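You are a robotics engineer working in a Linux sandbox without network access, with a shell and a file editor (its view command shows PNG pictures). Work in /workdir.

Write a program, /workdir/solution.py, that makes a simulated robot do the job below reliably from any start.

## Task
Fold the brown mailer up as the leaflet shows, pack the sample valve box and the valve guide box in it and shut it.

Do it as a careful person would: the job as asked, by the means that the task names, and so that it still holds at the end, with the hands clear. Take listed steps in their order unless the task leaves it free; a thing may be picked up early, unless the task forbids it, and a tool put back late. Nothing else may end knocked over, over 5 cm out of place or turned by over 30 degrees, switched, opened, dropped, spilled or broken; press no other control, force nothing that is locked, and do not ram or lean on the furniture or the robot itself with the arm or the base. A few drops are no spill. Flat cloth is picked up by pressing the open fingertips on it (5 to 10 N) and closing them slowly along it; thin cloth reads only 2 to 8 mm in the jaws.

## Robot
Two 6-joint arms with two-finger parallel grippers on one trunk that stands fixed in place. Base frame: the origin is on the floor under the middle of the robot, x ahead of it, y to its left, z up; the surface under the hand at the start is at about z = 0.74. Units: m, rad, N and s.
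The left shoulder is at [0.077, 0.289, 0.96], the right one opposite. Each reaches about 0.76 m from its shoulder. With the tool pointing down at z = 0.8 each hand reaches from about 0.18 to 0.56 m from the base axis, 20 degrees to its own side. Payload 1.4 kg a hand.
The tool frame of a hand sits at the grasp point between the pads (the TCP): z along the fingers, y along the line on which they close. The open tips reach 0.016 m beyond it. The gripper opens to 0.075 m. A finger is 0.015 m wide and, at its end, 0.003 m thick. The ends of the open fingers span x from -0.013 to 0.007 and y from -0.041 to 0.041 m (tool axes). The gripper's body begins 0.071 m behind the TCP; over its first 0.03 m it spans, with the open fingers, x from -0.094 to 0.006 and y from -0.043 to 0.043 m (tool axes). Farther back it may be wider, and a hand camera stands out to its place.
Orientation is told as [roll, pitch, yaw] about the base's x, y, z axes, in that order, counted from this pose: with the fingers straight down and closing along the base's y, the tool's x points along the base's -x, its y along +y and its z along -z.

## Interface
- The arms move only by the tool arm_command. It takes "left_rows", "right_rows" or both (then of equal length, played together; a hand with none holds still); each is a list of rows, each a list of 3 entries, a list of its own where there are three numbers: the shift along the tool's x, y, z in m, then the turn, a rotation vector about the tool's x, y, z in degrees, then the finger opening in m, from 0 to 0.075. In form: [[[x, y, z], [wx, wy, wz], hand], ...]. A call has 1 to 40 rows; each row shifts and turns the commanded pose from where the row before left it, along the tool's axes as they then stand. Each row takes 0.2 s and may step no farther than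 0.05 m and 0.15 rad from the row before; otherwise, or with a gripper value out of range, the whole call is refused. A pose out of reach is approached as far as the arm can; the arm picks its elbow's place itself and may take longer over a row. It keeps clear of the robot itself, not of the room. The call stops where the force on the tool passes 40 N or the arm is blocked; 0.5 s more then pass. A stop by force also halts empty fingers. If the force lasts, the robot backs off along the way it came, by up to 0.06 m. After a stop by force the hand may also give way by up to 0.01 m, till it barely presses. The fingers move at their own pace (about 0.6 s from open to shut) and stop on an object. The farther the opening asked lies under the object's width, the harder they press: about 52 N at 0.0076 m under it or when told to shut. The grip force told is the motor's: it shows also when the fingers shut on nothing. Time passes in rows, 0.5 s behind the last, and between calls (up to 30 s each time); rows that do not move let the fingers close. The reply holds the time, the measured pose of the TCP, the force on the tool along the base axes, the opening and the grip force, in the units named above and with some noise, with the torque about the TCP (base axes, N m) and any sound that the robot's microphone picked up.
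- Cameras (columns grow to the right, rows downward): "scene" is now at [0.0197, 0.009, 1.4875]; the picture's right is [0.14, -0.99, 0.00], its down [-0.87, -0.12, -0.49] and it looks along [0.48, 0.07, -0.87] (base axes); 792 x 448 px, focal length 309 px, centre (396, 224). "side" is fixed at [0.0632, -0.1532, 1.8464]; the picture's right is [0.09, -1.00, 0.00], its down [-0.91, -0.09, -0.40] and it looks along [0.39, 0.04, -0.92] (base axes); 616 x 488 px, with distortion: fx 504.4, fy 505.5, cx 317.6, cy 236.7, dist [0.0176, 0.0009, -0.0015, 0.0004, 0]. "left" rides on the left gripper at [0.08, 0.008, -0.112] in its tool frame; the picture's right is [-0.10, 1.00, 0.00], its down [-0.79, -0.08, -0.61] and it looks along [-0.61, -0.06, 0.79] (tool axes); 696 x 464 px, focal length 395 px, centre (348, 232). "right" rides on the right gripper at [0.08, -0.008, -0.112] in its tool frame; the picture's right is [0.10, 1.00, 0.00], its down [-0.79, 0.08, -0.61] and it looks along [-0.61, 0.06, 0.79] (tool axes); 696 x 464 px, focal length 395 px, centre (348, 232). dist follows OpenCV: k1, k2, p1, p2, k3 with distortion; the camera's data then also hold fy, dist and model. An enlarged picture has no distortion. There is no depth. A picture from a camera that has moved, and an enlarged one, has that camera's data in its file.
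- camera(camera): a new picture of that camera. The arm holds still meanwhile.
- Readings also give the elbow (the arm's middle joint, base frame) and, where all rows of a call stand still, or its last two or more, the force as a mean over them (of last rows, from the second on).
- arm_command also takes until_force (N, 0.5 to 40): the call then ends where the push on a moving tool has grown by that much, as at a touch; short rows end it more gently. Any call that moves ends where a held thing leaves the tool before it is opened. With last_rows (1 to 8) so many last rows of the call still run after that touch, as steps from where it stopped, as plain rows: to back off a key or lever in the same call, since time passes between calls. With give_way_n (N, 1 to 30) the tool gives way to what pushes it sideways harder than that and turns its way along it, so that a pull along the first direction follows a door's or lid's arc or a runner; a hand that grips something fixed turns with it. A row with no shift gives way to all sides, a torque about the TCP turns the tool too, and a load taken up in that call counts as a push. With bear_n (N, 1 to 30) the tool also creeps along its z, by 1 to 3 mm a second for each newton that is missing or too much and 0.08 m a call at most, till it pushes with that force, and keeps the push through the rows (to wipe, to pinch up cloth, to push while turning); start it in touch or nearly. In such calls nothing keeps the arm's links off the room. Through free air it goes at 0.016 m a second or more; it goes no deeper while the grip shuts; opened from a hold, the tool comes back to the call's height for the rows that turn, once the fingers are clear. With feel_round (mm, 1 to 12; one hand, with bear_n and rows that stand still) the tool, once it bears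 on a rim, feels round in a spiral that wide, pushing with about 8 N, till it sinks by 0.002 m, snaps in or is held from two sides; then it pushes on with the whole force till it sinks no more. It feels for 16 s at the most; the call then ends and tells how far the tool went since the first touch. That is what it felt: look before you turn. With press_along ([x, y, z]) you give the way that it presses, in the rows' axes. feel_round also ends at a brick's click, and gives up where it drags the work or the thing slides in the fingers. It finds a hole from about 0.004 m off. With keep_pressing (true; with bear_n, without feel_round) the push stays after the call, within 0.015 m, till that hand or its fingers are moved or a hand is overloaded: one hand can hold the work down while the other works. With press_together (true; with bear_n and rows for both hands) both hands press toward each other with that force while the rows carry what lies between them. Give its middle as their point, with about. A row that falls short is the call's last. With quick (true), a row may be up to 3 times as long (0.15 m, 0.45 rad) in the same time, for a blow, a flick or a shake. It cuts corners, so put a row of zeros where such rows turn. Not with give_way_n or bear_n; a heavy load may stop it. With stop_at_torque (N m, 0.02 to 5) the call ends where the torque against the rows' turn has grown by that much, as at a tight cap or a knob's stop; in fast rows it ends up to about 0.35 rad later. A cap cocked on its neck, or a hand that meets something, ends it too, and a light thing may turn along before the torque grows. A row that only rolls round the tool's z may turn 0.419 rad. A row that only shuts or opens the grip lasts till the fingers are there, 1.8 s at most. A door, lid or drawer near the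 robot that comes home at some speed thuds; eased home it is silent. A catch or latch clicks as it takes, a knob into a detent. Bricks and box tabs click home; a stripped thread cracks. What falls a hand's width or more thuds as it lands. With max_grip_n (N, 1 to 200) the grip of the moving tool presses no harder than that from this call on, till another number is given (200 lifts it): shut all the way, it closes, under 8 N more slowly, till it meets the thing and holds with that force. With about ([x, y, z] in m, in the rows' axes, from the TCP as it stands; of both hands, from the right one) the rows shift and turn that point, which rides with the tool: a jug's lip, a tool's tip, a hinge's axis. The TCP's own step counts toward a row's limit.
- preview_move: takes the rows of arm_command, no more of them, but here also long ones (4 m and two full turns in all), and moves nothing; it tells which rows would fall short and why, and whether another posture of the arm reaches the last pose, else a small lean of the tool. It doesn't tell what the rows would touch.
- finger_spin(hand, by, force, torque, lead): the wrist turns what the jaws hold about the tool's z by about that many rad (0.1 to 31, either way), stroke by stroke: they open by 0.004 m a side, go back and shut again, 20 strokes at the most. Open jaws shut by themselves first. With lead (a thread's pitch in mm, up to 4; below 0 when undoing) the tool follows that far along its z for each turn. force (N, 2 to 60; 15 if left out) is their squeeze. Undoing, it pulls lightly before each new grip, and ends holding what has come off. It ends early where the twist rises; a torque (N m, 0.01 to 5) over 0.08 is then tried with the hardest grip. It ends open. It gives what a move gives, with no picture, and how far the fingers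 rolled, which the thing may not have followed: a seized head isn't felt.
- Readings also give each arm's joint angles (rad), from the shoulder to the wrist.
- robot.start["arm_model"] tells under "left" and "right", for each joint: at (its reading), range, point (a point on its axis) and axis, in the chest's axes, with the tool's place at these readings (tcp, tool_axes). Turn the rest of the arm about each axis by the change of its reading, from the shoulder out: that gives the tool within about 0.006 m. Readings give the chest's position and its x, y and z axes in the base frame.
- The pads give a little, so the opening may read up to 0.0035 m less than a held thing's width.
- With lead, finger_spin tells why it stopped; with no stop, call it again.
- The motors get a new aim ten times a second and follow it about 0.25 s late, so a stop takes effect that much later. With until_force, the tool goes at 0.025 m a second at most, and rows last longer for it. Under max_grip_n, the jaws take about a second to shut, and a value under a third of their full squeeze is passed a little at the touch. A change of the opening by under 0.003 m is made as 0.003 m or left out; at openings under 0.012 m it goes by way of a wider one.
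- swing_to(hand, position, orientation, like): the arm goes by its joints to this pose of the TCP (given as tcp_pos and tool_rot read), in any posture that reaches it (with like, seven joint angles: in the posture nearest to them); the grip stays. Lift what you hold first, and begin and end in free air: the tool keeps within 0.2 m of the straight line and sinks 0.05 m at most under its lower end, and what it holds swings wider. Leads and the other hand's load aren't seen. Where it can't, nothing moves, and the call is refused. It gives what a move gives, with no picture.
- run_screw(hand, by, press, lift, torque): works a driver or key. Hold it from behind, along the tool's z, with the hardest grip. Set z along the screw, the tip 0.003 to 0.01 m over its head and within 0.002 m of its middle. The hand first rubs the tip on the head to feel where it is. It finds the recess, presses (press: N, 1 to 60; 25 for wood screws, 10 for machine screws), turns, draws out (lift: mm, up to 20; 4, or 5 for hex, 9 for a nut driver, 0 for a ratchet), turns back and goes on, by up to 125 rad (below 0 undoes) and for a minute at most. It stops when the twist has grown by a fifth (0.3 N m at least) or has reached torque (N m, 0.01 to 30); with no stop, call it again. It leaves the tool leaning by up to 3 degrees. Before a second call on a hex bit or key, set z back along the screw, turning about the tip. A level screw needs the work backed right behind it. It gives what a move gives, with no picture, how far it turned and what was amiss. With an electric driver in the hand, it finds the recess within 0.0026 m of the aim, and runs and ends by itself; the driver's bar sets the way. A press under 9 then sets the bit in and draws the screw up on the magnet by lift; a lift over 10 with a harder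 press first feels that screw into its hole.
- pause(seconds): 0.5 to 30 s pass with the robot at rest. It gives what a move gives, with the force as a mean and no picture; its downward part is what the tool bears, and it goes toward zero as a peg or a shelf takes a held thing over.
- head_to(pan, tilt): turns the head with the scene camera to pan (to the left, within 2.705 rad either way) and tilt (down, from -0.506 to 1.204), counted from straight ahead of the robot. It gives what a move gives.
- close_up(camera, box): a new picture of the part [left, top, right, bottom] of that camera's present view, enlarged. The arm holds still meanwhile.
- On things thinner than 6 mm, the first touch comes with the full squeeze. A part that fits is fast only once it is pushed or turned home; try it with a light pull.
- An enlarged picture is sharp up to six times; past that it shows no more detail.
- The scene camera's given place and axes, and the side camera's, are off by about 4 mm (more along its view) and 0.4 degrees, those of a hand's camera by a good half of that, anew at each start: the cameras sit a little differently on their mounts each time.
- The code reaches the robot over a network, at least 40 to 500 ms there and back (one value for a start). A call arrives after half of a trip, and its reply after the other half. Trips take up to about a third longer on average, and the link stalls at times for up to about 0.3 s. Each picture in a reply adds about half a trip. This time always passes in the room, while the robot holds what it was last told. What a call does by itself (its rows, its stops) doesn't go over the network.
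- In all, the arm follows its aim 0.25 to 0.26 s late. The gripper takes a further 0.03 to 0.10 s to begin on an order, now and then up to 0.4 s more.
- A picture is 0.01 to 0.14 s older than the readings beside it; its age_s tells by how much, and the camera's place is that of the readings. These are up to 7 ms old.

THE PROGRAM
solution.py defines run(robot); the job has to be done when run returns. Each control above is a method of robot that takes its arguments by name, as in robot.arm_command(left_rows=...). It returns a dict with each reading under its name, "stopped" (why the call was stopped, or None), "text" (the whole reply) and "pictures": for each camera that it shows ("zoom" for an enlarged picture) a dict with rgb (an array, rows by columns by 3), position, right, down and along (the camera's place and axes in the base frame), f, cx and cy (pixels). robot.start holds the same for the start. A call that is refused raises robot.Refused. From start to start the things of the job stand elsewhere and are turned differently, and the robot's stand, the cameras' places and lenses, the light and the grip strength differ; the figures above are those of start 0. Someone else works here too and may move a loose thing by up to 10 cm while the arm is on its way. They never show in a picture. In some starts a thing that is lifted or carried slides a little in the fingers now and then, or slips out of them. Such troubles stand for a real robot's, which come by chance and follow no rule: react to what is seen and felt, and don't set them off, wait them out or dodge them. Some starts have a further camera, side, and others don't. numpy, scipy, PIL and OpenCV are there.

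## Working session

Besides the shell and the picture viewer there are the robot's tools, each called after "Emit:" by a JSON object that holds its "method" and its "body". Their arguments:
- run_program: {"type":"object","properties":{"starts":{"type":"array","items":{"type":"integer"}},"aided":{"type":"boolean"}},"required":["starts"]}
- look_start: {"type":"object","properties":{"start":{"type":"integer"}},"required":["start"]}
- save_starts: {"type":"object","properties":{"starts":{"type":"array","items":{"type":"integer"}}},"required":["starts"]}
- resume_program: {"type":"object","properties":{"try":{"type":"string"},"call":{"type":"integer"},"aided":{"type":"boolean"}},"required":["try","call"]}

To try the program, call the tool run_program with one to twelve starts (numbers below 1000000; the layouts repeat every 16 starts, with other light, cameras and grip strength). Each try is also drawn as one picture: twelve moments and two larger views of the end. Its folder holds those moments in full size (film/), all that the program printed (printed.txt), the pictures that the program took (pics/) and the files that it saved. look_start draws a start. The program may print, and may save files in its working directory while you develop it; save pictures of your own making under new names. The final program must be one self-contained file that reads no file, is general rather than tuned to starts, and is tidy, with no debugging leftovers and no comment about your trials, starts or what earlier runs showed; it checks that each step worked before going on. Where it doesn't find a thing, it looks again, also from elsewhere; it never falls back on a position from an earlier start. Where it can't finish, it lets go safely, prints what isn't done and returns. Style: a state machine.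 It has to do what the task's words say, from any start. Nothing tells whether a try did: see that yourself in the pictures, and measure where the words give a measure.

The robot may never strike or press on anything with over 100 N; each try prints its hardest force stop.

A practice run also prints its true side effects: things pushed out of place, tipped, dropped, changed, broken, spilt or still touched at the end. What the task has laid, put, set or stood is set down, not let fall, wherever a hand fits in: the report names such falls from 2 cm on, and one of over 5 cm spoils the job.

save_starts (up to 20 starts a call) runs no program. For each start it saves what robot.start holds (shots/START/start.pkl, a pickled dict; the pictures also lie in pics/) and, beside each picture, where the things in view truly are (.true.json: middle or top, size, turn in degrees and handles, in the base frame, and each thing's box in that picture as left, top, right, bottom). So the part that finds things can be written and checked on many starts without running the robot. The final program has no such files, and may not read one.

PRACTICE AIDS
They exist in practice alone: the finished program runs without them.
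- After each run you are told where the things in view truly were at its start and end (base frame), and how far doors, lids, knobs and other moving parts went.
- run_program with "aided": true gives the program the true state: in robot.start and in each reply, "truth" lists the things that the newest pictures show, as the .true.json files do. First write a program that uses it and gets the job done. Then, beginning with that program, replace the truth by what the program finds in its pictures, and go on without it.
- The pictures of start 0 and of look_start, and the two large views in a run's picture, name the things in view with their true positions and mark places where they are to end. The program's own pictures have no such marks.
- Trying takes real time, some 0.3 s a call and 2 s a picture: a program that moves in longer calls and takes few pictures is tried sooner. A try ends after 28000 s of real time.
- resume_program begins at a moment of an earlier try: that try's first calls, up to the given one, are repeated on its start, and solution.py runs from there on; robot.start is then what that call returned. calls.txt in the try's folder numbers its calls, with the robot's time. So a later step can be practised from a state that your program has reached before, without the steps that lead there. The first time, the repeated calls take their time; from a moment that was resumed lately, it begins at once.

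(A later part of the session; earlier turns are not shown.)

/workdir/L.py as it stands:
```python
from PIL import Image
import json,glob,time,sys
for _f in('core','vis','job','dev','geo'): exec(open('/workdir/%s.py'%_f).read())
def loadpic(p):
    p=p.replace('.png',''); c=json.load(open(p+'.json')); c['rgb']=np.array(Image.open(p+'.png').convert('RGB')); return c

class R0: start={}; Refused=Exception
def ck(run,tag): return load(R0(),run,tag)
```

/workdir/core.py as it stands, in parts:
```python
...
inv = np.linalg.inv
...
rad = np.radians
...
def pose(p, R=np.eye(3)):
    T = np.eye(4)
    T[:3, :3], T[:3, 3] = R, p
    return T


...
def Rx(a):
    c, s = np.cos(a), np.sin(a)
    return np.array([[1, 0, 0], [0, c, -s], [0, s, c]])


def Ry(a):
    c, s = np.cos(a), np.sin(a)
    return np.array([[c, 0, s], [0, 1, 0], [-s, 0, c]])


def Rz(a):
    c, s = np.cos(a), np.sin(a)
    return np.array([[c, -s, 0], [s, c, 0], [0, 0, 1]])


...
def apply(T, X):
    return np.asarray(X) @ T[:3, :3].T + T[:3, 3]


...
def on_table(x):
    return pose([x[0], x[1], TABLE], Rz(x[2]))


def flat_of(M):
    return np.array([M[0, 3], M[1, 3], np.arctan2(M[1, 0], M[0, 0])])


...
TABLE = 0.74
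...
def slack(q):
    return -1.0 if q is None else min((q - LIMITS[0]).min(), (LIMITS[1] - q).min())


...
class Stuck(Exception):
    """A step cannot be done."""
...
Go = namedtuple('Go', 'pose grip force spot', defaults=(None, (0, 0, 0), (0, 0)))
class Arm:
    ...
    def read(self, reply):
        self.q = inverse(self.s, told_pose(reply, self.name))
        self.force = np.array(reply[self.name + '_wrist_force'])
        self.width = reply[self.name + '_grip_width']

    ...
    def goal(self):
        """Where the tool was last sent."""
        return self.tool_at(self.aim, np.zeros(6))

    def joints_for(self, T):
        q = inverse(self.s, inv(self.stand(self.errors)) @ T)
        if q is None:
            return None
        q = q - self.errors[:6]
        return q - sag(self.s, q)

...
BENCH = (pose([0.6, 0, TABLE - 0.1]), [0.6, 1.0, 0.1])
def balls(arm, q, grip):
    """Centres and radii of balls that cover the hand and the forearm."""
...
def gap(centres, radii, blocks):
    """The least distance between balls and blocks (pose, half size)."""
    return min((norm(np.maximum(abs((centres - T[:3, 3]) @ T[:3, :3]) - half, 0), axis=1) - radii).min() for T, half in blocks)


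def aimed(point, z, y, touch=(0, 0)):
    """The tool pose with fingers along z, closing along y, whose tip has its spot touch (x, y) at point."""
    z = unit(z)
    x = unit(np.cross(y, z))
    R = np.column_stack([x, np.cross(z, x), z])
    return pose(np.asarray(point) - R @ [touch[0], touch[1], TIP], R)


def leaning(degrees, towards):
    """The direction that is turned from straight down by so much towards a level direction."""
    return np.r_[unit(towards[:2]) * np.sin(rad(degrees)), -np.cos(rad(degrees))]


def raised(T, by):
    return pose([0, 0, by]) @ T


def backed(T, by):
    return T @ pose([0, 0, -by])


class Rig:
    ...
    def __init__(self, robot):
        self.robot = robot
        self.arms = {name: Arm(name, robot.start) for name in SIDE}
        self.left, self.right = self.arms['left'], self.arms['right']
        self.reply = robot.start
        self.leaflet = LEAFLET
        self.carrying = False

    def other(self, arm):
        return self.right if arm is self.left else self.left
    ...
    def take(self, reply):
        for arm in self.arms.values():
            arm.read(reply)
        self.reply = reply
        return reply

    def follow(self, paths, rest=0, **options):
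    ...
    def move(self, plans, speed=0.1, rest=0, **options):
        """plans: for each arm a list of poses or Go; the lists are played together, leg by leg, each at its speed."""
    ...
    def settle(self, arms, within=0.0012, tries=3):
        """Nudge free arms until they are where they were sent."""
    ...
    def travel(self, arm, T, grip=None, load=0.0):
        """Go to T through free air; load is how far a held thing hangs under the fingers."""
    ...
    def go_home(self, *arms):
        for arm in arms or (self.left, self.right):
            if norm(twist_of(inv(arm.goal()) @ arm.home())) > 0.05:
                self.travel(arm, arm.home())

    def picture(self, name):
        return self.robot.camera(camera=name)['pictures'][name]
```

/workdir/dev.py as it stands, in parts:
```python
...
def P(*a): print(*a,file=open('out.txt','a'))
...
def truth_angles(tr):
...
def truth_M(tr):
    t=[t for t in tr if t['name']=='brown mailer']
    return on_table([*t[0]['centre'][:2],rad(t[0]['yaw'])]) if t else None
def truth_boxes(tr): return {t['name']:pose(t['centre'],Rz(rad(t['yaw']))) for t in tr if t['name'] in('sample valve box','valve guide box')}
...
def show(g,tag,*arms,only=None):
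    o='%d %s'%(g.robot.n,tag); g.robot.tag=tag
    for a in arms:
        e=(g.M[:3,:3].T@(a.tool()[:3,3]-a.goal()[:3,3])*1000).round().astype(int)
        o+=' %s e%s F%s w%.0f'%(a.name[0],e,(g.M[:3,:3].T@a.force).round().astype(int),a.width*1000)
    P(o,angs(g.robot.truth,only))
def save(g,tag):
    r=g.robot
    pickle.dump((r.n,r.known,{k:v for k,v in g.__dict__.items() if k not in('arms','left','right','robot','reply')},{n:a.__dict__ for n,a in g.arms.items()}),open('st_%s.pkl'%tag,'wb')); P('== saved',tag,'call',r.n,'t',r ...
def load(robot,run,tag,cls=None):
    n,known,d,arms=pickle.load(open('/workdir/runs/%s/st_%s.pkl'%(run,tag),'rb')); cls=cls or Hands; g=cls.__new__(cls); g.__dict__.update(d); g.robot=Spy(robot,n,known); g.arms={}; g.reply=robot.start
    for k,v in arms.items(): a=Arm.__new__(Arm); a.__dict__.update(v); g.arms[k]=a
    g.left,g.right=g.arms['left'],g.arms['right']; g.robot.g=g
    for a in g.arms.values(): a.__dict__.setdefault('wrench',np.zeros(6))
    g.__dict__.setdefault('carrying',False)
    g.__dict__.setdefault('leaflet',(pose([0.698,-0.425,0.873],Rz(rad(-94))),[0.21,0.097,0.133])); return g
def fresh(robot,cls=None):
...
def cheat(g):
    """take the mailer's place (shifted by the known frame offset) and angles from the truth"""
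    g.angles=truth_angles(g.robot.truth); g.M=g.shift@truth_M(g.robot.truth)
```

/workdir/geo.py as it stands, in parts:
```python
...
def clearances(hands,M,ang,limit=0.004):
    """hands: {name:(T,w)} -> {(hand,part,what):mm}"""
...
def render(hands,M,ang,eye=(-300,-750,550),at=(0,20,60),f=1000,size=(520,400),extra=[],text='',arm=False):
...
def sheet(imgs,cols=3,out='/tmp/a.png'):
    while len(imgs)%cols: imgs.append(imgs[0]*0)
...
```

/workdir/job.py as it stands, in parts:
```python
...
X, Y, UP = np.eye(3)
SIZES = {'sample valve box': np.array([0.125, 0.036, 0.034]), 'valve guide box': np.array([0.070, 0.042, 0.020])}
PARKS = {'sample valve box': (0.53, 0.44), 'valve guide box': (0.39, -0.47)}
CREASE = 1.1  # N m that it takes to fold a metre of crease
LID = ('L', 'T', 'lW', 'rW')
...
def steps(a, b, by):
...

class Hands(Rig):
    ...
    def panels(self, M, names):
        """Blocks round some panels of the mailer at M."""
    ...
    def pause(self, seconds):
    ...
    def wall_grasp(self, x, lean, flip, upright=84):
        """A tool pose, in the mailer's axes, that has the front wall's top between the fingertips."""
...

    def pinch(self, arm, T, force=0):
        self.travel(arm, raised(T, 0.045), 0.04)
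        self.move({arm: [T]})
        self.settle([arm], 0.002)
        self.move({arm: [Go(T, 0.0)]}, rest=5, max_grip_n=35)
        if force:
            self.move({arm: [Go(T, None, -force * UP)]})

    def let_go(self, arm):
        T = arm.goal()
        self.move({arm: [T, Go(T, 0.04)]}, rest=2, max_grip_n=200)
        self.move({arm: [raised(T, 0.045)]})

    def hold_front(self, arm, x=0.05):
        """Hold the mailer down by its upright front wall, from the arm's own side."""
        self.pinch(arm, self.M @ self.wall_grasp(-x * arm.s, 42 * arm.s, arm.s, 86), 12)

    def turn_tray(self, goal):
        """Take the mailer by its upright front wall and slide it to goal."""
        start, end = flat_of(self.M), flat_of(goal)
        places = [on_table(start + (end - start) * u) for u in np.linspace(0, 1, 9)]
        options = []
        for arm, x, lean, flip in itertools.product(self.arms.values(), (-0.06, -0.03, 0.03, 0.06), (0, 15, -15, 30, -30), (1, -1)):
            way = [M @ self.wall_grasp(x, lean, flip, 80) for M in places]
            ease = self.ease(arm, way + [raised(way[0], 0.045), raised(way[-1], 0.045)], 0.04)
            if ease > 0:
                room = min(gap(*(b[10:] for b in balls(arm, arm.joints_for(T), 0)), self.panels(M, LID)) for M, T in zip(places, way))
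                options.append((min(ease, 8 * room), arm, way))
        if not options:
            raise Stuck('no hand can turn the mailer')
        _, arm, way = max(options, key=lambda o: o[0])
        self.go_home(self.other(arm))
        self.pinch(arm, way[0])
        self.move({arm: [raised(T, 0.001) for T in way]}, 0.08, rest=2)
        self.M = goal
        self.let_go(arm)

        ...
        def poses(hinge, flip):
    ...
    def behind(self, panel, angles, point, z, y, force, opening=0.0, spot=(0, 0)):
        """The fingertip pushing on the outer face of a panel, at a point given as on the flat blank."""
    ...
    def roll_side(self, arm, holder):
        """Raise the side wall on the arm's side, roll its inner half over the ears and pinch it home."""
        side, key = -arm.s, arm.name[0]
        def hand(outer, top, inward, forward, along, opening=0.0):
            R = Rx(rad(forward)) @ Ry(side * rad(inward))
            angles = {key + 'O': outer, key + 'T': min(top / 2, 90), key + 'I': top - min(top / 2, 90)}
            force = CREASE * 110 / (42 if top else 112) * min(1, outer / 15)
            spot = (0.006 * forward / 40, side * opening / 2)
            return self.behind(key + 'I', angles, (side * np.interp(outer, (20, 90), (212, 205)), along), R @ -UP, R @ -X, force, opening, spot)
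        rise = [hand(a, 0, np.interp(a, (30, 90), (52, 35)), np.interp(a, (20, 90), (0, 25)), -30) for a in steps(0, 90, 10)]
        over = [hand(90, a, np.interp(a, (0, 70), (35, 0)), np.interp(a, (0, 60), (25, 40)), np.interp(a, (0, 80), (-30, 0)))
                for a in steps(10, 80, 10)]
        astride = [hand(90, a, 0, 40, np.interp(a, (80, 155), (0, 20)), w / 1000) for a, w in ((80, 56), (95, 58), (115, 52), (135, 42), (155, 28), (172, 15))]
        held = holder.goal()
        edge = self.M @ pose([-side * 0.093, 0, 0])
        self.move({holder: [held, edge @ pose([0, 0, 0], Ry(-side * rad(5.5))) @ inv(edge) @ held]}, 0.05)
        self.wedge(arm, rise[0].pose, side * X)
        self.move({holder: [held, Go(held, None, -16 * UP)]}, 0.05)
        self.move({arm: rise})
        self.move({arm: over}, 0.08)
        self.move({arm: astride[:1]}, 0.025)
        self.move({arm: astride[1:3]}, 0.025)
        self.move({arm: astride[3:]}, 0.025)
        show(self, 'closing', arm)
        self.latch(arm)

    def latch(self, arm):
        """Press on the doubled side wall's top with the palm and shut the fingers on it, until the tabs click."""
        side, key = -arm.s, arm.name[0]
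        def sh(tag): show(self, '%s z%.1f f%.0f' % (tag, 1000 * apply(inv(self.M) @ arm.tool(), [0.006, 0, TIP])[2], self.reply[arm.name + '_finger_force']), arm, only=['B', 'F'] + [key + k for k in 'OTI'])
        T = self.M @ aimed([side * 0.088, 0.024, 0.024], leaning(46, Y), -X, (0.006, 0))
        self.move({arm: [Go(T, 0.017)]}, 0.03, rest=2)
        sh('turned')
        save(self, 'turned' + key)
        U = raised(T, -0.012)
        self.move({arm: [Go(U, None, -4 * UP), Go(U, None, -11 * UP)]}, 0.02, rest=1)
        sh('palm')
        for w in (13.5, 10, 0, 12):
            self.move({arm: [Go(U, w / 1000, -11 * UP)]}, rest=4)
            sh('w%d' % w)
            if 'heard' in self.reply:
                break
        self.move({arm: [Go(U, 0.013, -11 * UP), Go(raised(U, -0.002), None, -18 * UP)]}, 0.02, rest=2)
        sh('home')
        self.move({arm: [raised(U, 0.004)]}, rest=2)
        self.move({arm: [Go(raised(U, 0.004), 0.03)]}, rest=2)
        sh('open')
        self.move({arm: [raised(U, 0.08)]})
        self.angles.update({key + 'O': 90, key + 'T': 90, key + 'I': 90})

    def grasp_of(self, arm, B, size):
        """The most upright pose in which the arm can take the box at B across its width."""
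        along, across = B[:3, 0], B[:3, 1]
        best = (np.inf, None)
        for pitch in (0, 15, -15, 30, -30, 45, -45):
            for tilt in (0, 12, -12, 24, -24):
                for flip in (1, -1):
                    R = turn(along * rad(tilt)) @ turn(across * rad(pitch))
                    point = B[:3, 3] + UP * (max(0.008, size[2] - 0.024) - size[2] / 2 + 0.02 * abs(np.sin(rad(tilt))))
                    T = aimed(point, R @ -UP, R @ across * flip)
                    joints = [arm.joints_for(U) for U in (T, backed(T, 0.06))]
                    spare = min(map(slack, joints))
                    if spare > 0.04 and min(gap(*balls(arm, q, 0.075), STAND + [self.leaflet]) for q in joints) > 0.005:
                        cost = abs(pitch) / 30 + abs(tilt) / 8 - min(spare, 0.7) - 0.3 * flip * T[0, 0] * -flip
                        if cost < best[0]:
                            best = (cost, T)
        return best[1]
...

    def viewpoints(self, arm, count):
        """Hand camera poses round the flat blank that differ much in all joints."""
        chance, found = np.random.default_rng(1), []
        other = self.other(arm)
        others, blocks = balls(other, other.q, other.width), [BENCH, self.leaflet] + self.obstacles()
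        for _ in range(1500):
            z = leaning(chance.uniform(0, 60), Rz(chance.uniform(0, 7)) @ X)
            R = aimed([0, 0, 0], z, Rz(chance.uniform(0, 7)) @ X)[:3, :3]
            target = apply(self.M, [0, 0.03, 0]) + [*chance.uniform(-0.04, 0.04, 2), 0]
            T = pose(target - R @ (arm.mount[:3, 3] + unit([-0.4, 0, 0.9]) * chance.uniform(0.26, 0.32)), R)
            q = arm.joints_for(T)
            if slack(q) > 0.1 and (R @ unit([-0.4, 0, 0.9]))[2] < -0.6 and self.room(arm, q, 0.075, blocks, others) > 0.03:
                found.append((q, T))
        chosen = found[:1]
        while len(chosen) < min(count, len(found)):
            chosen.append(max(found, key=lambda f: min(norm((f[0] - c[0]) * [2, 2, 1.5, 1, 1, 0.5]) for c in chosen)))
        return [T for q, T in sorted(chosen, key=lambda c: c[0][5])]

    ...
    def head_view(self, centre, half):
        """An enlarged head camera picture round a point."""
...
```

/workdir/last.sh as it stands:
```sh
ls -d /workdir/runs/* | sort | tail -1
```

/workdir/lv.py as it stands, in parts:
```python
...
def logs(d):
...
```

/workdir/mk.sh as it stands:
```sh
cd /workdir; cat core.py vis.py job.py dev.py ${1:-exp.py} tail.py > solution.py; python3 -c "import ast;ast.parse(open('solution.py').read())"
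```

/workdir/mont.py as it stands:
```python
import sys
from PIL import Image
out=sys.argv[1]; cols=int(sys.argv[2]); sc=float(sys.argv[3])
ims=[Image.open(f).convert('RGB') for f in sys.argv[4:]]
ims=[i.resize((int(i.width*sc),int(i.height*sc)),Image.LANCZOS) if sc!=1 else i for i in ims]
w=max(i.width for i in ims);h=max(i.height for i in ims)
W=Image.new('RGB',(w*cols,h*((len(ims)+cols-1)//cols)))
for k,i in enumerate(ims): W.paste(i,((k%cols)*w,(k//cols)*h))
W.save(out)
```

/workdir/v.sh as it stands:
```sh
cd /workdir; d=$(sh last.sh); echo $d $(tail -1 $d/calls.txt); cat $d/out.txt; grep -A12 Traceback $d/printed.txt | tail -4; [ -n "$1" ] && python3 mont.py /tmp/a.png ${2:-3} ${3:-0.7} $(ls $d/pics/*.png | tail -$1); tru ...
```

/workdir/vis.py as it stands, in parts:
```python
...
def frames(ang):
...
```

```bash
cd /workdir; cat > /tmp/tab.py <<'E'
import sys
exec(open('lv.py').read().split("if __name__")[0])
for d,k,a,b in eval(sys.argv[1]):
  print(d,k)
  for e in logs('runs/%s_start13'%d):
    if a<=e['n']<=b:
      an=truth_angles(e['truth']); O,T,I=(an[k+x] for x in 'OTI'); F=frames({'rO':O,'rT':T,'rI':I})['rI']
      c=apply(F,np.array([[227.3,0,0],[227.3,0,3]])/1000)*1000
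      h=e['hands']['left' if k=='l' else 'right']
      print(' ',e['n'],O,T,I,'tab X %.2f..%.2f z %.2f'%(c[0,0],c[1,0],c[:,2].min()),'w%.1f f%.0f Fz%.0f'%(h[1]*1000,h[4],h[3][2]),'B',an['B'],'ears',an[k+'BE'],an[k+'FE'])
E
python3 /tmp/tab.py "[('045','r',272,282),('045','l',306,315),('044','r',273,282),('042','l',310,316),('041','r',275,285)]"
```

```text
045 r
  272 89.4 71.6 102.4 tab X 78.66..81.64 z 2.93 w15.2 f1 Fz3 B 84.5 ears 89.4 89.4
  273 89.1 71.7 97.5 tab X 73.38..76.32 z 3.73 w18.3 f0 Fz0 B 84.5 ears 89.4 89.4
  274 89.2 74.8 96.8 tab X 75.90..78.86 z 2.93 w18.3 f1 Fz17 B 84.5 ears 89.4 89.4
  275 90.5 71.0 101.7 tab X 77.20..80.18 z 2.90 w15.2 f21 Fz22 B 84.5 ears 92.0 92.3
  276 89.6 84.5 95.2 tab X 84.69..87.69 z 1.17 w10.1 f1 Fz0 B 87.9 ears 90.0 90.0
  277 89.6 84.6 95.3 tab X 84.92..87.92 z 1.16 w9.9 f0 Fz9 B 88.0 ears 89.5 89.5
  278 89.7 85.0 95.4 tab X 85.47..88.47 z 1.12 w8.6 f51 Fz13 B 88.0 ears 89.5 89.5
  279 90.3 86.8 92.5 tab X 84.23..87.23 z 0.83 w11.4 f0 Fz14 B 88.0 ears 90.5 90.5
  280 89.9 89.0 91.2 tab X 85.22..88.22 z 0.63 w11.7 f0 Fz25 B 88.0 ears 90.2 90.2
  281 89.5 88.9 90.4 tab X 84.21..87.21 z 0.67 w11.7 f1 Fz-1 B 88.0 ears 89.5 89.5
  282 89.5 88.9 90.4 tab X 84.21..87.21 z 0.67 w29.7 f0 Fz-1 B 88.0 ears 89.5 89.5
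045 l
  306 90.4 74.3 95.7 tab X 74.11..77.07 z 2.92 w15.4 f16 Fz13 B 89.2 ears 90.2 90.2
  307 89.9 69.3 109.2 tab X 83.75..86.75 z 2.86 w16.1 f1 Fz1 B 87.1 ears 89.5 89.5
  308 89.8 69.6 108.7 tab X 83.52..86.52 z 2.84 w16.1 f1 Fz16 B 87.2 ears 89.5 89.5
  309 90.4 68.8 109.5 tab X 83.54..86.54 z 2.86 w14.1 f5 Fz17 B 87.3 ears 90.9 90.9
  310 90.4 68.7 109.7 tab X 83.66..86.65 z 2.87 w11.0 f6 Fz17 B 87.3 ears 90.6 90.5
  311 89.9 71.5 108.6 tab X 85.46..88.46 z 2.64 w8.6 f57 Fz14 B 87.1 ears 89.5 89.5
  312 89.9 69.4 109.3 tab X 83.97..86.97 z 2.85 w11.7 f1 Fz19 B 87.5 ears 90.0 90.0
  313 89.9 69.5 109.2 tab X 83.97..86.97 z 2.84 w11.7 f1 Fz23 B 87.5 ears 89.5 89.5
  314 89.9 69.3 109.3 tab X 83.87..86.87 z 2.86 w11.4 f0 Fz-1 B 87.6 ears 89.5 89.5
  315 89.3 67.3 102.8 tab X 74.54..77.49 z 3.98 w29.7 f1 Fz-2 B 87.6 ears 89.4 89.4
044 r
  273 90.5 73.2 97.3 tab X 74.69..77.66 z 2.93 w16.1 f9 Fz9 B 84.6 ears 92.0 92.2
  274 89.4 73.2 99.3 tab X 76.94..79.91 z 2.93 w15.2 f4 Fz4 B 84.5 ears 89.8 90.0
  275 90.0 69.0 111.1 tab X 85.56..88.56 z 2.90 w8.6 f36 Fz-2 B 84.5 ears 89.6 89.6
  276 90.0 68.9 111.1 tab X 85.45..88.45 z 2.91 w8.6 f37 Fz4 B 84.5 ears 89.6 89.6
  277 90.3 69.0 111.0 tab X 85.44..88.44 z 2.86 w8.6 f37 Fz17 B 84.5 ears 89.9 89.9
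  278 90.3 69.2 110.8 tab X 85.43..88.43 z 2.84 w8.6 f36 Fz25 B 84.5 ears 89.9 89.9
  279 90.3 69.4 110.6 tab X 85.42..88.42 z 2.82 w8.6 f36 Fz26 B 84.5 ears 89.9 89.9
  280 90.3 70.1 109.9 tab X 85.39..88.39 z 2.74 w8.6 f37 Fz34 B 84.5 ears 89.9 89.9
  281 90.3 70.7 109.3 tab X 85.37..88.37 z 2.67 w8.6 f37 Fz6 B 84.5 ears 89.9 89.9
  282 89.8 69.4 109.1 tab X 83.75..86.75 z 2.86 w29.7 f0 Fz1 B 84.5 ears 89.5 89.5
042 l
  310 90.4 74.6 95.0 tab X 73.66..76.62 z 2.95 w15.4 f19 Fz13 B 89.6 ears 90.0 90.0
  311 89.7 77.0 102.2 tab X 84.28..87.28 z 2.02 w15.2 f0 Fz0 B 87.9 ears 89.5 89.5
  312 89.7 78.3 100.9 tab X 84.25..87.24 z 1.88 w15.2 f0 Fz1 B 87.9 ears 89.5 89.5
  313 89.7 79.2 101.1 tab X 85.46..88.46 z 1.79 w8.8 f38 Fz0 B 87.9 ears 89.5 89.5
  314 89.6 78.9 100.3 tab X 84.23..87.23 z 1.82 w12.8 f0 Fz1 B 87.9 ears 89.5 89.5
  315 89.7 79.3 101.1 tab X 85.57..88.57 z 1.78 w8.8 f30 Fz2 B 88.0 ears 89.5 89.5
  316 89.7 79.3 101.1 tab X 85.57..88.57 z 1.78 w8.8 f31 Fz7 B 88.0 ears 89.5 89.5
041 r
  275 89.4 70.5 102.5 tab X 77.59..80.57 z 3.16 w14.7 f1 Fz2 B 83.5 ears 89.4 89.4
  276 89.9 70.3 109.8 tab X 85.51..88.51 z 2.77 w8.8 f31 Fz1 B 83.5 ears 89.5 89.5
  277 90.0 70.2 109.9 tab X 85.51..88.51 z 2.77 w8.8 f31 Fz2 B 83.5 ears 89.5 89.5
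  278 90.0 70.2 109.9 tab X 85.51..88.51 z 2.77 w8.8 f30 Fz10 B 83.5 ears 89.6 89.6
  279 90.0 70.3 109.8 tab X 85.50..88.50 z 2.76 w8.8 f30 Fz14 B 83.5 ears 89.6 89.6
  280 90.3 70.3 109.7 tab X 85.39..88.39 z 2.72 w8.8 f30 Fz20 B 83.5 ears 89.9 89.8
  281 90.3 70.6 109.5 tab X 85.49..88.49 z 2.68 w8.8 f30 Fz25 B 83.5 ears 89.9 89.9
  282 90.4 71.0 109.0 tab X 85.36..88.36 z 2.63 w8.8 f31 Fz25 B 83.5 ears 90.0 90.0
  283 90.4 72.1 108.0 tab X 85.43..88.43 z 2.50 w8.8 f31 Fz30 B 83.5 ears 90.0 90.0
  284 90.4 79.8 100.6 tab X 85.55..88.55 z 1.62 w8.8 f32 Fz33 B 83.5 ears 90.0 90.0
  285 89.6 80.1 99.1 tab X 84.21..87.20 z 1.68 w39.8 f0 Fz8 B 87.8 ears 89.5 89.5
```

```bash
cd /workdir; python3 - <<'E'
s=open('core.py').read()
s=s.replace("        self.carrying = False\n","        self.carrying = False\n        self.clicks = 0\n")
s=s.replace("        self.reply = reply\n        return reply","        self.reply = reply\n        self.clicks += str(reply.get('heard', '')).count('click')\n        return reply")
open('core.py','w').write(s)
s=open('dev.py').read()
s=s.replace("    g.__dict__.setdefault('carrying',False)\n","    g.__dict__.setdefault('carrying',False); g.__dict__.setdefault('clicks',0)\n")
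open('dev.py','w').write(s)
s=open('job.py').read()
a=s.index("        U = raised(T, -0.012)\n")
b=s.index("        sh('home')")
s=s[:a]+'''        self.latch2(arm, T, sh)
    def latch2(self, arm, T, sh):
        side, key = -arm.s, arm.name[0]
        U, out, clicks = raised(T, -0.012), self.M[:3, 0] * side, self.clicks
        self.move({arm: [Go(U, None, -4 * UP), Go(U, None, -10 * UP)]}, 0.02, rest=1)
        sh('palm')
        for opening, outward, down in ((0.0125, 4, 10), (0.0125, 8, 10), (0.0095, 8, 12), (0.0, 0, 24)):
            self.move({arm: [Go(U, opening, outward * out - down * UP)]}, rest=4)
            sh('w%d' % (1000 * opening))
            if self.clicks > clicks:
                break
        self.move({arm: [Go(U, 0.0125, -12 * UP), Go(raised(U, -0.002), None, -17 * UP)]}, 0.02, rest=2)
'''+s[b:]
open('job.py','w').write(s)
E
cat > exp.py <<'E'
def run(robot):
    g=load(robot,'045_start13','turnedl'); L,R=g.left,g.right
    a,h=L,R
    def sh(tag): show(g,tag,a,only=['B','F','lO','lT','lI'])
    g.latch2(a,a.goal(),sh)
    g.go_home(a); g.let_go(h); g.go_home(h); g.picture('scene'); show(g,'home'); cheat(g); save(g,'W')
    g.head_view(apply(g.M,[0,0,0.06]),0.2)
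E
sh mk.sh; python3 fake.py 13
```

```text
dry run ok
```

Emit:
{"method": "resume_program", "body": {"try": "045_start13", "call": 307, "aided": true}}

```text
start 13: the program ran to its end; ended at 865 s after 14 calls; force stops 0; side effects: none; picture: runs/046_start13/film.png
truly, at the start (base frame, m): brown mailer middle [0.356, -0.043, 0.741], turned -91.0 degrees; sample valve box middle [0.353, 0.221, 0.757], turned -167.0 degrees; brown mailer inside top [0.36, -0.043, 0.743], turned -91.0 degrees; valve guide box middle [0.416, -0.375, 0.75], turned 103.0 degrees; brown mailer left front ear middle [0.27, 0.073, 0.741], turned to -0.0 degrees (shut 90.0, open 0.0); brown mailer left outer wall middle [0.357, 0.082, 0.741], turned to -0.0 degrees (shut 90.0, open 0.0); brown mailer left wall top middle [0.357, 0.117, 0.741], turned to 0.0 degrees (shut 90.0, open 0.0); brown mailer left inner wall middle [0.358, 0.151, 0.741], turned to 0.0 degrees (shut 90.0, open 0.0); brown mailer right front ear middle [0.268, -0.157, 0.741], turned to -0.0 degrees (shut 90.0, open 0.0); brown mailer right outer wall middle [0.354, -0.168, 0.741], turned to -0.0 degrees (shut 90.0, open 0.0); brown mailer right wall top middle [0.354, -0.203, 0.741], turned to 0.0 degrees (shut 90.0, open 0.0); brown mailer front wall middle [0.268, -0.042, 0.741], turned to 0.0 degrees (shut 90.0, open 0.0); brown mailer right inner wall middle [0.354, -0.237, 0.741], turned to 0.0 degrees (shut 90.0, open 0.0); brown mailer left back ear middle [0.444, 0.071, 0.741], turned to 0.0 degrees (shut 90.0, open 0.0); brown mailer right back ear middle [0.441, -0.159, 0.741], turned to 0.0 degrees (shut 90.0, open 0.0); brown mailer back wall middle [0.444, -0.044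, 0.741], turned to -0.0 degrees (shut 90.0, open 0.0)
truly, at the end (base frame, m): brown mailer middle [0.372, 0.0, 0.741], turned -88.0 degrees; sample valve box middle [0.529, 0.435, 0.757], turned 158.0 degrees; brown mailer inside top [0.376, 0.0, 0.743], turned -88.0 degrees; valve guide box middle [0.386, -0.476, 0.75], turned 179.0 degrees; brown mailer left lid wing middle [0.427, 0.107, 0.86], turned to 0.1 degrees (shut 90.0, open 0.0); brown mailer right lid wing middle [0.434, -0.103, 0.86], turned to 1.3 degrees (shut 90.0, open 0.0)
truly, parts that move: brown mailer left front ear turns from 90 (shut) to 0 (open) degrees: -0 at the start, -0 to 90.6 on the way, 89.5 at the end; brown mailer left outer wall turns from 90 (shut) to 0 (open) degrees: -0 at the start, -0 to 90.4 on the way, 89.6 at the end; brown mailer left wall top turns from 90 (shut) to 0 (open) degrees: 0 at the start, 0 to 90.6 on the way, 89.5 at the end; brown mailer left inner wall turns from 90 (shut) to 0 (open) degrees: 0 at the start, 0 to 109.5 on the way, 89.9 at the end; brown mailer right front ear turns from 90 (shut) to 0 (open) degrees: -0 at the start, -0 to 95.5 on the way, 89.5 at the end; brown mailer right outer wall turns from 90 (shut) to 0 (open) degrees: -0 at the start, -0 to 90.7 on the way, 89.6 at the end; brown mailer right wall top turns from 90 (shut) to 0 (open) degrees: 0 at the start, -0.2 to 89 on the way, 88.9 at the end; brown mailer front wall turns from 90 (shut) to 0 (open) degrees: 0 at the start, 0 to 89 on the way, 89 at the end
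```

```bash
cd /workdir; sh v.sh 1 1 1.0| cut -c1-170; python3 /tmp/tab.py "[('046','l',306,315)]"
```

```text
/workdir/runs/046_start13 321 864.6 s close_up
308 palm l e[ 3 -7 -2] F[-1  1 15] w16 B=87 F=87 lI=109 lO=90 lT=70 M(373 -1 0)-88/0
309 w12 l e[ 1 -8 -4] F[ 2 -1 18] w13 B=87 F=87 lI=110 lO=90 lT=69 M(373 -1 0)-88/0
310 w12 l e[ -2 -11  -6] F[ 5 -2 19] w13 B=88 F=87 lI=109 lO=90 lT=69 M(373 -1 0)-88/0
  ~ 311 heard click, click
311 w9 l e[ -2 -12  -9] F[ 7  0 17] w10 B=89 F=87 lI=91 lO=90 lT=89 M(373 0 0)-88/0
312 home l e[  2 -12  -6] F[ 1  2 21] w13 B=89 F=88 lI=90 lO=90 lT=91 M(373 0 1)-88/0
314 open l e[ 0 -3 -2] F[ 0  1 -2] w30 B=89 F=89 lI=90 lO=90 lT=90 M(373 0 2)-88/1
320 home B=89 F=89 T=17 lBE=90 lFE=90 lI=90 lO=90 lT=90 rBE=90 rFE=90 rI=90 rO=90 rT=89 M(372 0 0)-88/0
== saved W call 320 t 864.1
046 l
  308 89.8 69.6 108.6 tab X 83.41..86.41 z 2.84 w16.1 f0 Fz15 B 87.3 ears 89.5 89.5
  309 90.4 68.8 109.5 tab X 83.54..86.54 z 2.86 w13.2 f6 Fz18 B 87.3 ears 90.4 90.3
  310 90.1 69.2 109.2 tab X 83.64..86.64 z 2.85 w13.2 f7 Fz19 B 87.5 ears 90.4 90.3
  311 89.6 89.0 91.4 tab X 85.44..88.44 z 0.66 w9.7 f6 Fz17 B 89.0 ears 89.5 89.5
  312 89.6 90.6 89.8 tab X 85.44..88.44 z 0.48 w13.4 f0 Fz21 B 89.1 ears 89.5 89.5
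  313 89.6 89.5 89.9 tab X 84.32..87.32 z 0.59 w13.6 f0 Fz-2 B 89.2 ears 89.5 89.5
  314 89.6 89.5 89.8 tab X 84.21..87.21 z 0.59 w29.7 f0 Fz-2 B 89.2 ears 89.5 89.5
  315 89.6 89.5 89.9 tab X 84.32..87.32 z 0.59 w29.7 f0 Fz-3 B 89.2 ears 89.5 89.5
```

View /tmp/a.png

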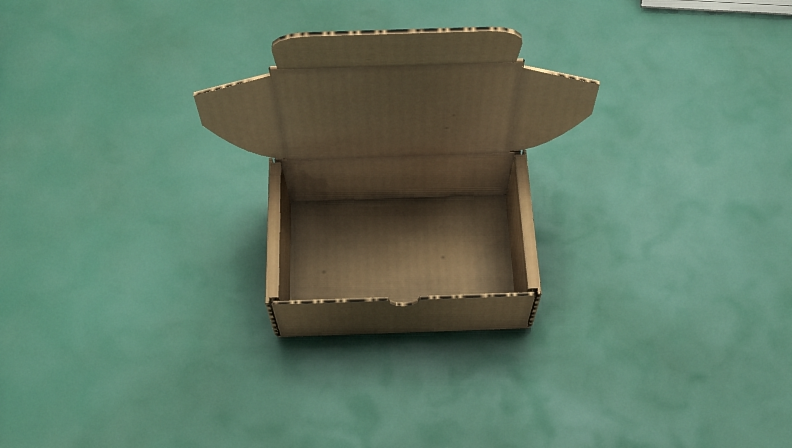

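```bash
cd /workdir
python3 - <<'E'
s=open('job.py').read()
a=s.index("    def latch(self, arm):")
b=s.index("    def viewpoints(")
s=s[:a]+'''    def latch(self, arm):
        """Press on the doubled side wall's top with the palm and close the fingers lightly on it, until the tabs click."""
        side, key = -arm.s, arm.name[0]
        T = self.M @ aimed([side * 0.088, 0.024, 0.012], leaning(46, Y), -X, (0.006, 0))
        self.move({arm: [Go(raised(T, 0.012), 0.017)]}, 0.03, rest=2)
        self.move({arm: [Go(T, None, -4 * UP), Go(T, None, -10 * UP)]}, 0.02, rest=1)
        for opening, outward, down in ((0.0125, 4, 10), (0.0095, 8, 12), (0.009, 9, 14), (0.0, 0, 22)):
            self.move({arm: [Go(T, opening, self.M[:3, 0] * side * outward - down * UP)]}, rest=4)
            show(self, 'w%.1f' % (1000 * opening), arm, only=['B', 'F'] + [key + k for k in 'OTI'])
            if self.clicks:
                break
        self.move({arm: [Go(T, 0.0125, -12 * UP), Go(raised(T, -0.002), None, -17 * UP)]}, 0.02, rest=2)
        self.move({arm: [raised(T, 0.004), Go(raised(T, 0.004), 0.03)]}, rest=2)
        self.move({arm: [raised(T, 0.08)]})
        self.angles.update({key + 'O': 90, key + 'T': 90, key + 'I': 90})

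    def fold_tuck(self, arm, holder, hold=11):
        """One hand holds the upright lid from its side, the other pushes the tuck flap over, well beyond square."""
        side = -arm.s
        T = self.M @ frames(self.angles)['L'] @ aimed([-side * 0.064, 0.182, 0.0015], [side * 0.9, -0.43, 0], UP * side)
        self.pinch(holder, T, backed(T, 0.09))
        show(self, 'lid held', holder)
        way = [self.behind('T', {'T': a}, (side * 25, 271), leaning(35, -side * X), -side * Y, CREASE * 154 / 42 * (a > 15), spot=(0.004, 0))
               for a in steps(0, 158, 14)]
        self.travel(arm, raised(way[0].pose, 0.05), 0.0)
        self.move({arm: way[:4]})
        show(self, 'tuck', arm, holder)
        self.move({arm: way[4:8]})
        show(self, 'tuck', arm, holder)
        self.move({arm: way[8:]})
        show(self, 'tuck', arm, holder)
        self.pause(hold)
        self.move({arm: [go.pose for go in way[:5:-1]] + [backed(way[6].pose, 0.05)]})
        self.angles['T'] = 90
        self.go_home(arm)
        self.let_go(holder, backed(T, 0.09))

    def fold_wing(self, arm, hold=11):
        """Push the lid's wing on the arm's side round its upright hinge, well beyond square."""
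        side, wing, way = -arm.s, arm.name[0] + 'W', []
        for a in steps(-14, 160, 15):
            towards = Rz(-side * rad(np.interp(a, (60, 160), (15, 48)))) @ X * -side
            way.append(self.behind(wing, {wing: a}, (side * 126, 176), leaning(62, towards), side * towards, CREASE * 100 / 44 * (a > 0),
                                   spot=(np.interp(a, (20, 160), (0.006, -0.003)), 0)))
        self.travel(arm, pose(self.M[:3, 0] * side * 0.04) @ way[0].pose, 0.0)
        self.move({arm: way[:5]})
        show(self, 'wing', arm)
        self.move({arm: way[5:9]})
        show(self, 'wing', arm)
        self.move({arm: way[9:]})
        show(self, 'wing', arm)
        self.pause(hold)
        self.move({arm: [go.pose for go in way[:6:-1]] + [backed(way[7].pose, 0.06)]})
        self.angles[wing] = 90

    def astride_lid(self, arm, lid, tuck, behind, pitch, force=2.5):
        """One fingertip on the lid, so far behind the tuck flap's hinge; the other on the flap, if it reaches so far."""
        places, side = frames({**self.angles, 'L': lid, 'T': tuck}), -arm.s
        point, span = apply(places['L'], [side * 0.02, 0.2291 - behind / 1000, 0]), Rx(rad(pitch)) @ Y
        depth, slope = apply(inv(places['T']), point)[2], places['T'][:3, 2] @ span
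        opening = depth / max(slope, depth / 0.075)
        spot = (0.005, -side * opening / 2)
        T = self.M @ aimed(point, Rx(rad(pitch)) @ leaning(28, -side * X), -side * span, spot)
        return Go(T, opening, self.M[:3, :3] @ places['L'][:3, 2] * force, spot)

    def shut(self, arm, holder):
        """Fold the lid down between two fingertips that keep the tuck flap bent in, so that it enters behind the front wall."""
        start = self.astride_lid(arm, -7, 90, 22, 0, 0).pose
        self.travel(arm, raised(start, 0.05), 0.075)
        self.move({arm: [start] + [self.astride_lid(arm, *row) for row in ((5, 90, 22, 0), (20, 90, 25, 0), (35, 95, 31, 0))]}, 0.06)
        show(self, 'lid35', arm, holder)
        self.angles['L'] = 35
        self.let_go(holder)
        self.go_home(holder)
        save(self, 'lid35')
        for row in ((43, 110, 34, 4), (50, 122, 36, 8), (62, 124, 36, 20), (70, 116, 34, 30)):
            self.move({arm: [self.astride_lid(arm, *row)]}, 0.04)
            show(self, 'lid%d' % row[0], arm)
        for row in ((72, 70, 34, 15), (74, 30, 32, 4), (82, 20, 30, 4, 4), (90, 10, 28, 4, 10)):
            self.move({arm: [self.astride_lid(arm, *row)]}, 0.04, rest=1)
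            show(self, 'lid%d' % row[0], arm)
        self.pause(10)
        T = arm.goal()
        self.move({arm: [T, raised(T, 0.06)]}, 0.04)
        self.angles.update(L=90, T=90)

    def carry(self, arm, name, goals, others=()):
        """Take a box across its width and set it down at one of these poses."""
        B, size = self.boxes[name], SIZES[name]
        best = (np.inf, None)
        for pitch, tilt, flip in itertools.product((0, 15, -15, 30, -30, 45, -45), (0, 12, -12, 24, -24), (1, -1)):
            R = Rx(rad(tilt)) @ Ry(rad(pitch))
            grasp = aimed(UP * (size[2] / 2 - 0.014 + 0.012 * abs(np.sin(rad(tilt)))), R @ -UP, R @ Y * flip)
            cost = abs(pitch) / 30 + abs(tilt) / 8
            ease = self.ease(arm, [B @ grasp, backed(B @ grasp, 0.06)], 0.075) if cost - 0.6 < best[0] else -1
            for G in goals if ease > 0.02 else ():
                way = [G @ grasp, backed(G @ grasp, 0.08)]
                spare = min(ease, self.ease(arm, way, 0.05), 0.6)
                if spare > 0.02 and cost - spare < best[0] and gap(*(b[6:] for b in balls(arm, arm.joints_for(way[0]), 0)), [BENCH, *others]) > -0.012:
                    best = (cost - spare, grasp, G)
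        if best[1] is None:
            raise Stuck('the %s is out of reach' % name)
        _, grasp, G = best
        T = B @ grasp
        self.travel(arm, backed(T, 0.06), 0.075)
        self.move({arm: [T]})
        self.settle([arm], 0.002)
        self.move({arm: [Go(T, 0.0)]}, rest=7, max_grip_n=12)
        show(self, 'taken f%.0f' % self.reply[arm.name + '_finger_force'], arm, only=[])
        del self.boxes[name]
        self.move({arm: [raised(T, 0.04)]})
        T = G @ grasp
        self.travel(arm, G @ pose([0, 0, 0.1]) @ grasp, load=0.03)
        self.move({arm: [G @ pose([0, 0, 0.015]) @ grasp]}, 0.08)
        self.settle([arm], 0.0015)
        self.move({arm: [raised(T, -0.002)]}, 0.02)
        show(self, 'set', arm, only=[])
        self.move({arm: [Go(raised(T, -0.001), size[1] + 0.009)]}, rest=3, max_grip_n=200)
        self.move({arm: [raised(T, 0.015), raised(backed(T, 0.07), 0.015)]}, [0.04, 0.1])
        self.boxes[name] = on_table(flat_of(G)) @ pose([0, 0, size[2] / 2])

    def park(self, arm, name):
        self.carry(arm, name, [pose([*PARKS[name], TABLE + SIZES[name][2] / 2], Rz(a)) for a in np.arange(0, 2 * np.pi, np.pi / 8)])

    def pack(self, arm, name):
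        """Set a box into the tray, tipped a little about its length so that the hand clears the nearer wall."""
        (_, width, height), (y, tip) = SIZES[name], BERTHS[name]
        edge = np.sign(tip) * width / 2
        G = self.M @ pose([0, y - edge, 0.003], Rx(rad(tip))) @ pose([0, edge, height / 2])
        self.carry(arm, name, [G, G @ pose([0, 0, 0], Rz(np.pi))], self.panels(self.M, ('L', 'lO', 'rO')))

'''+s[b:]
s=s.replace("CREASE = 1.1 ","BERTHS = {'valve guide box': (0.025, 20), 'sample valve box': (-0.020, -7)}  # place in the tray, and degrees of tip\nCREASE = 1.1 ")
s=s.replace('''    def pinch(self, arm, T, force=0):
        self.travel(arm, raised(T, 0.045), 0.04)''','''    def pinch(self, arm, T, near, force=0):
        self.travel(arm, near, 0.04)''')
s=s.replace('''    def let_go(self, arm):
        T = arm.goal()
        self.move({arm: [T, Go(T, 0.04)]}, rest=2, max_grip_n=200)
        self.move({arm: [raised(T, 0.045)]})''','''    def let_go(self, arm, away=None):
        T = arm.goal()
        self.move({arm: [T, Go(T, 0.03)]}, rest=2, max_grip_n=200)
        self.move({arm: [backed(T, 0.05) if away is None else away]})''')
s=s.replace("        self.pinch(arm, self.M @ self.wall_grasp(-x * arm.s, 42 * arm.s, arm.s, 86), 12)","        T = self.M @ self.wall_grasp(-x * arm.s, 42 * arm.s, arm.s, self.angles['F'])\n        self.pinch(arm, T, raised(T, 0.045), 12)")
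s=s.replace("        self.pinch(arm, way[0])\n","        self.pinch(arm, way[0], raised(way[0], 0.045))\n")
s=s.replace('''        held = holder.goal()
        edge''','''        held, self.clicks = holder.goal(), 0
        edge''')
open('job.py','w').write(s)
E
cat > exp.py <<'E'
def run(robot):
    g=load(robot,'046_start13','W'); L,R=g.left,g.right
    def look(tag):
        g.go_home(); g.picture('scene'); cheat(g); show(g,tag); save(g,tag)
        P({k:(inv(truth_M(g.robot.truth))@v)[:3,3]*1000 for k,v in truth_boxes(g.robot.truth).items()})
    g.boxes={k:g.shift@v for k,v in truth_boxes(g.robot.truth).items()}
    g.pack(R,'valve guide box'); look('K1')
    g.pack(L,'sample valve box'); look('K2'); g.boxes={}
    g.head_view(apply(g.M,[0,0,0.06]),0.2)
    g.fold_tuck(R,L); look('U')
    g.hold_front(L); g.fold_wing(R); g.go_home(R); g.let_go(L); look('Vr')
    g.hold_front(R); g.fold_wing(L); g.go_home(L); g.let_go(R); look('V')
    g.head_view(apply(g.M,[0,0,0.06]),0.2)
    g.hold_front(R,0.06); g.shut(L,R); look('Z')
    g.head_view(apply(g.M,[0,0,0.06]),0.2)
E
sh mk.sh; python3 fake.py 13 4
```

```text
1107 pack  r.finger/lT=-2 r.finger/lI=-2 r.finger/lO=0 r.finger/F=4 r.finger/lFE=0
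1108 pack  l.j5/T=-13 l.j5/L=0 l.j5/rW=3
1110 fold_tuck  l.body/lW=3 l.tip/L=-2 l.tip/lW=-2 l.finger/L=0 l.finger/lW=-2
1110 fold_tuck  r.tip/T=-3 r.finger/T=-7 r.finger/L=3 r.body/T=-15
1110 fold_tuck  l.body/lW=3 l.tip/L=-2 l.tip/lW=-2 l.finger/L=0 l.finger/lW=-2
1111 hold_front  l.tip/F=-2 l.finger/F=-2
1111 fold_wing  r.tip/rW=-3
1111 let_go  l.tip/F=-2 l.finger/F=-2
1112 hold_front  r.tip/F=-2 r.finger/F=-2
1112 fold_wing  l.tip/lW=-3
1112 let_go  r.tip/F=-2 r.finger/F=-2
1114 hold_front  r.tip/rI=2 r.finger/rFE=2 r.finger/rO=3 r.finger/rT=-2 r.finger/rI=-2 r.tip/F=-2 r.finger/F=-2
1114 shut travel r.finger/LEFT=19
1114 shut  l.tip/T=-4 l.finger/T=-8 r.finger/LEFT=11 l.tip/L=-2 l.finger/L=-2 r.tip/rI=-1 r.finger/rFE=2 r.finger/rO=3 r.finger/rT=-2 r.finger/rI=-2 r.finger/T=-7 r.finger/rW=-6 r.body/T=-6 r.body/rW=2 r.tip/F=-2 r.finger/F=-2 r.tip/rFE=3 r.tip/rT=-1 r.tip/rO=4
1114 shut travel r.finger/LEFT=20
1114 shut  l.tip/L=-4 l.finger/L=-8 l.tip/T=-4 l.finger/T=-10 l.body/T=-2
dry run ok
```

```bash
cd /workdir; cat > /tmp/t.py <<'E'
exec(open('/workdir/L.py').read())
g=ck('046_start13','W'); L,R=g.left,g.right
g.angles.update(T=90,lW=90,rW=90)
ims=[]
for x in (0.05,):
  H=g.M@g.wall_grasp(x,-42,-1,89)
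  for row in ((-7,90,22,0),(5,90,22,-8),(12,100,26,-16),(20,115,32,-18),(25,118,34,-15),(35,120,36,-6),(50,122,36,8),(62,124,36,20),(70,116,34,30),(72,70,34,15),(74,30,32,4),(90,10,28,4)):
    go=g.astride_lid(L,*row); an={**g.angles,'L':row[0],'T':max(row[1],90)}
    h={'left':(go.pose,go.grip)}
    if row[0]<=25: h['right']=(H,0.02)
    print(row,'w%.0f'%(go.grip*1000),'slack %.2f'%slack(L.joints_for(go.pose)),{k:v for k,v in clearances(h,g.M,an,0.008).items() if k[2]!='F' or k[0]=='l'})
    ims.append(render(h,g.M,an,eye=(500,-450,330),at=(0,0,120),size=(330,300),f=650,text=str(row)))
sheet(ims,4)
E
python3 /tmp/t.py
```

```text
(-7, 90, 22, 0) w75 slack 0.79 {('l', 'tip', 'L'): -3, ('l', 'tip', 'T'): -3, ('l', 'finger', 'L'): -2, ('l', 'finger', 'T'): -2, ('r', 'finger', 'rT'): 5, ('r', 'finger', 'rI'): 5, ('r', 'finger', 'LEFT'): 9}
(5, 90, 22, -8) w75 slack 0.64 {('l', 'tip', 'L'): 0, ('l', 'tip', 'T'): 5, ('l', 'finger', 'L'): 4, ('l', 'finger', 'T'): 5, ('r', 'finger', 'rT'): 5, ('r', 'finger', 'rI'): 5, ('r', 'finger', 'LEFT'): 9}
(12, 100, 26, -16) w45 slack 0.46 {('l', 'tip', 'L'): 0, ('l', 'finger', 'L'): 8, ('l', 'tip', 'T'): 1, ('r', 'finger', 'rT'): 5, ('r', 'finger', 'rI'): 5, ('r', 'finger', 'T'): 4, ('r', 'body', 'T'): -2, ('r', 'body', 'rW'): 3, ('r', 'finger', 'LEFT'): 16}
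(20, 115, 32, -18) w35 slack 0.46 {('l', 'tip', 'L'): 0, ('l', 'tip', 'T'): 1, ('l', 'finger', 'T'): 8, ('r', 'finger', 'rT'): 5, ('r', 'finger', 'rI'): 5, ('r', 'finger', 'T'): 4, ('r', 'finger', 'rW'): 1, ('r', 'body', 'T'): 0, ('r', 'body', 'rW'): -4, ('r', 'finger', 'LEFT'): 18}
(25, 118, 34, -15) w35 slack 0.56 {('l', 'tip', 'L'): 1, ('l', 'tip', 'T'): 1, ('l', 'finger', 'T'): 6, ('r', 'finger', 'T'): 2, ('r', 'finger', 'rT'): 5, ('r', 'finger', 'rI'): 5, ('r', 'finger', 'rW'): -4, ('r', 'body', 'T'): -1, ('r', 'body', 'rW'): -3, ('r', 'finger', 'LEFT'): 13}
(35, 120, 36, -6) w36 slack 0.82 {('l', 'tip', 'L'): 0, ('l', 'tip', 'T'): 0, ('l', 'finger', 'T'): 6}
(50, 122, 36, 8) w34 slack 1.07 {('l', 'tip', 'L'): 0, ('l', 'tip', 'T'): 1, ('l', 'finger', 'L'): 8, ('l', 'finger', 'T'): 4}
(62, 124, 36, 20) w33 slack 0.84 {('l', 'tip', 'L'): 0, ('l', 'tip', 'T'): 1, ('l', 'finger', 'L'): 7, ('l', 'finger', 'T'): 4}
(70, 116, 34, 30) w36 slack 0.68 {('l', 'tip', 'L'): 1, ('l', 'tip', 'T'): 1, ('l', 'finger', 'T'): 7}
(72, 70, 34, 15) w56 slack 0.83 {('l', 'tip', 'L'): 0, ('l', 'tip', 'T'): 8}
(74, 30, 32, 4) w75 slack 0.95 {('l', 'tip', 'L'): -1}
(90, 10, 28, 4) w53 slack 0.92 {('l', 'tip', 'L'): 0}
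```

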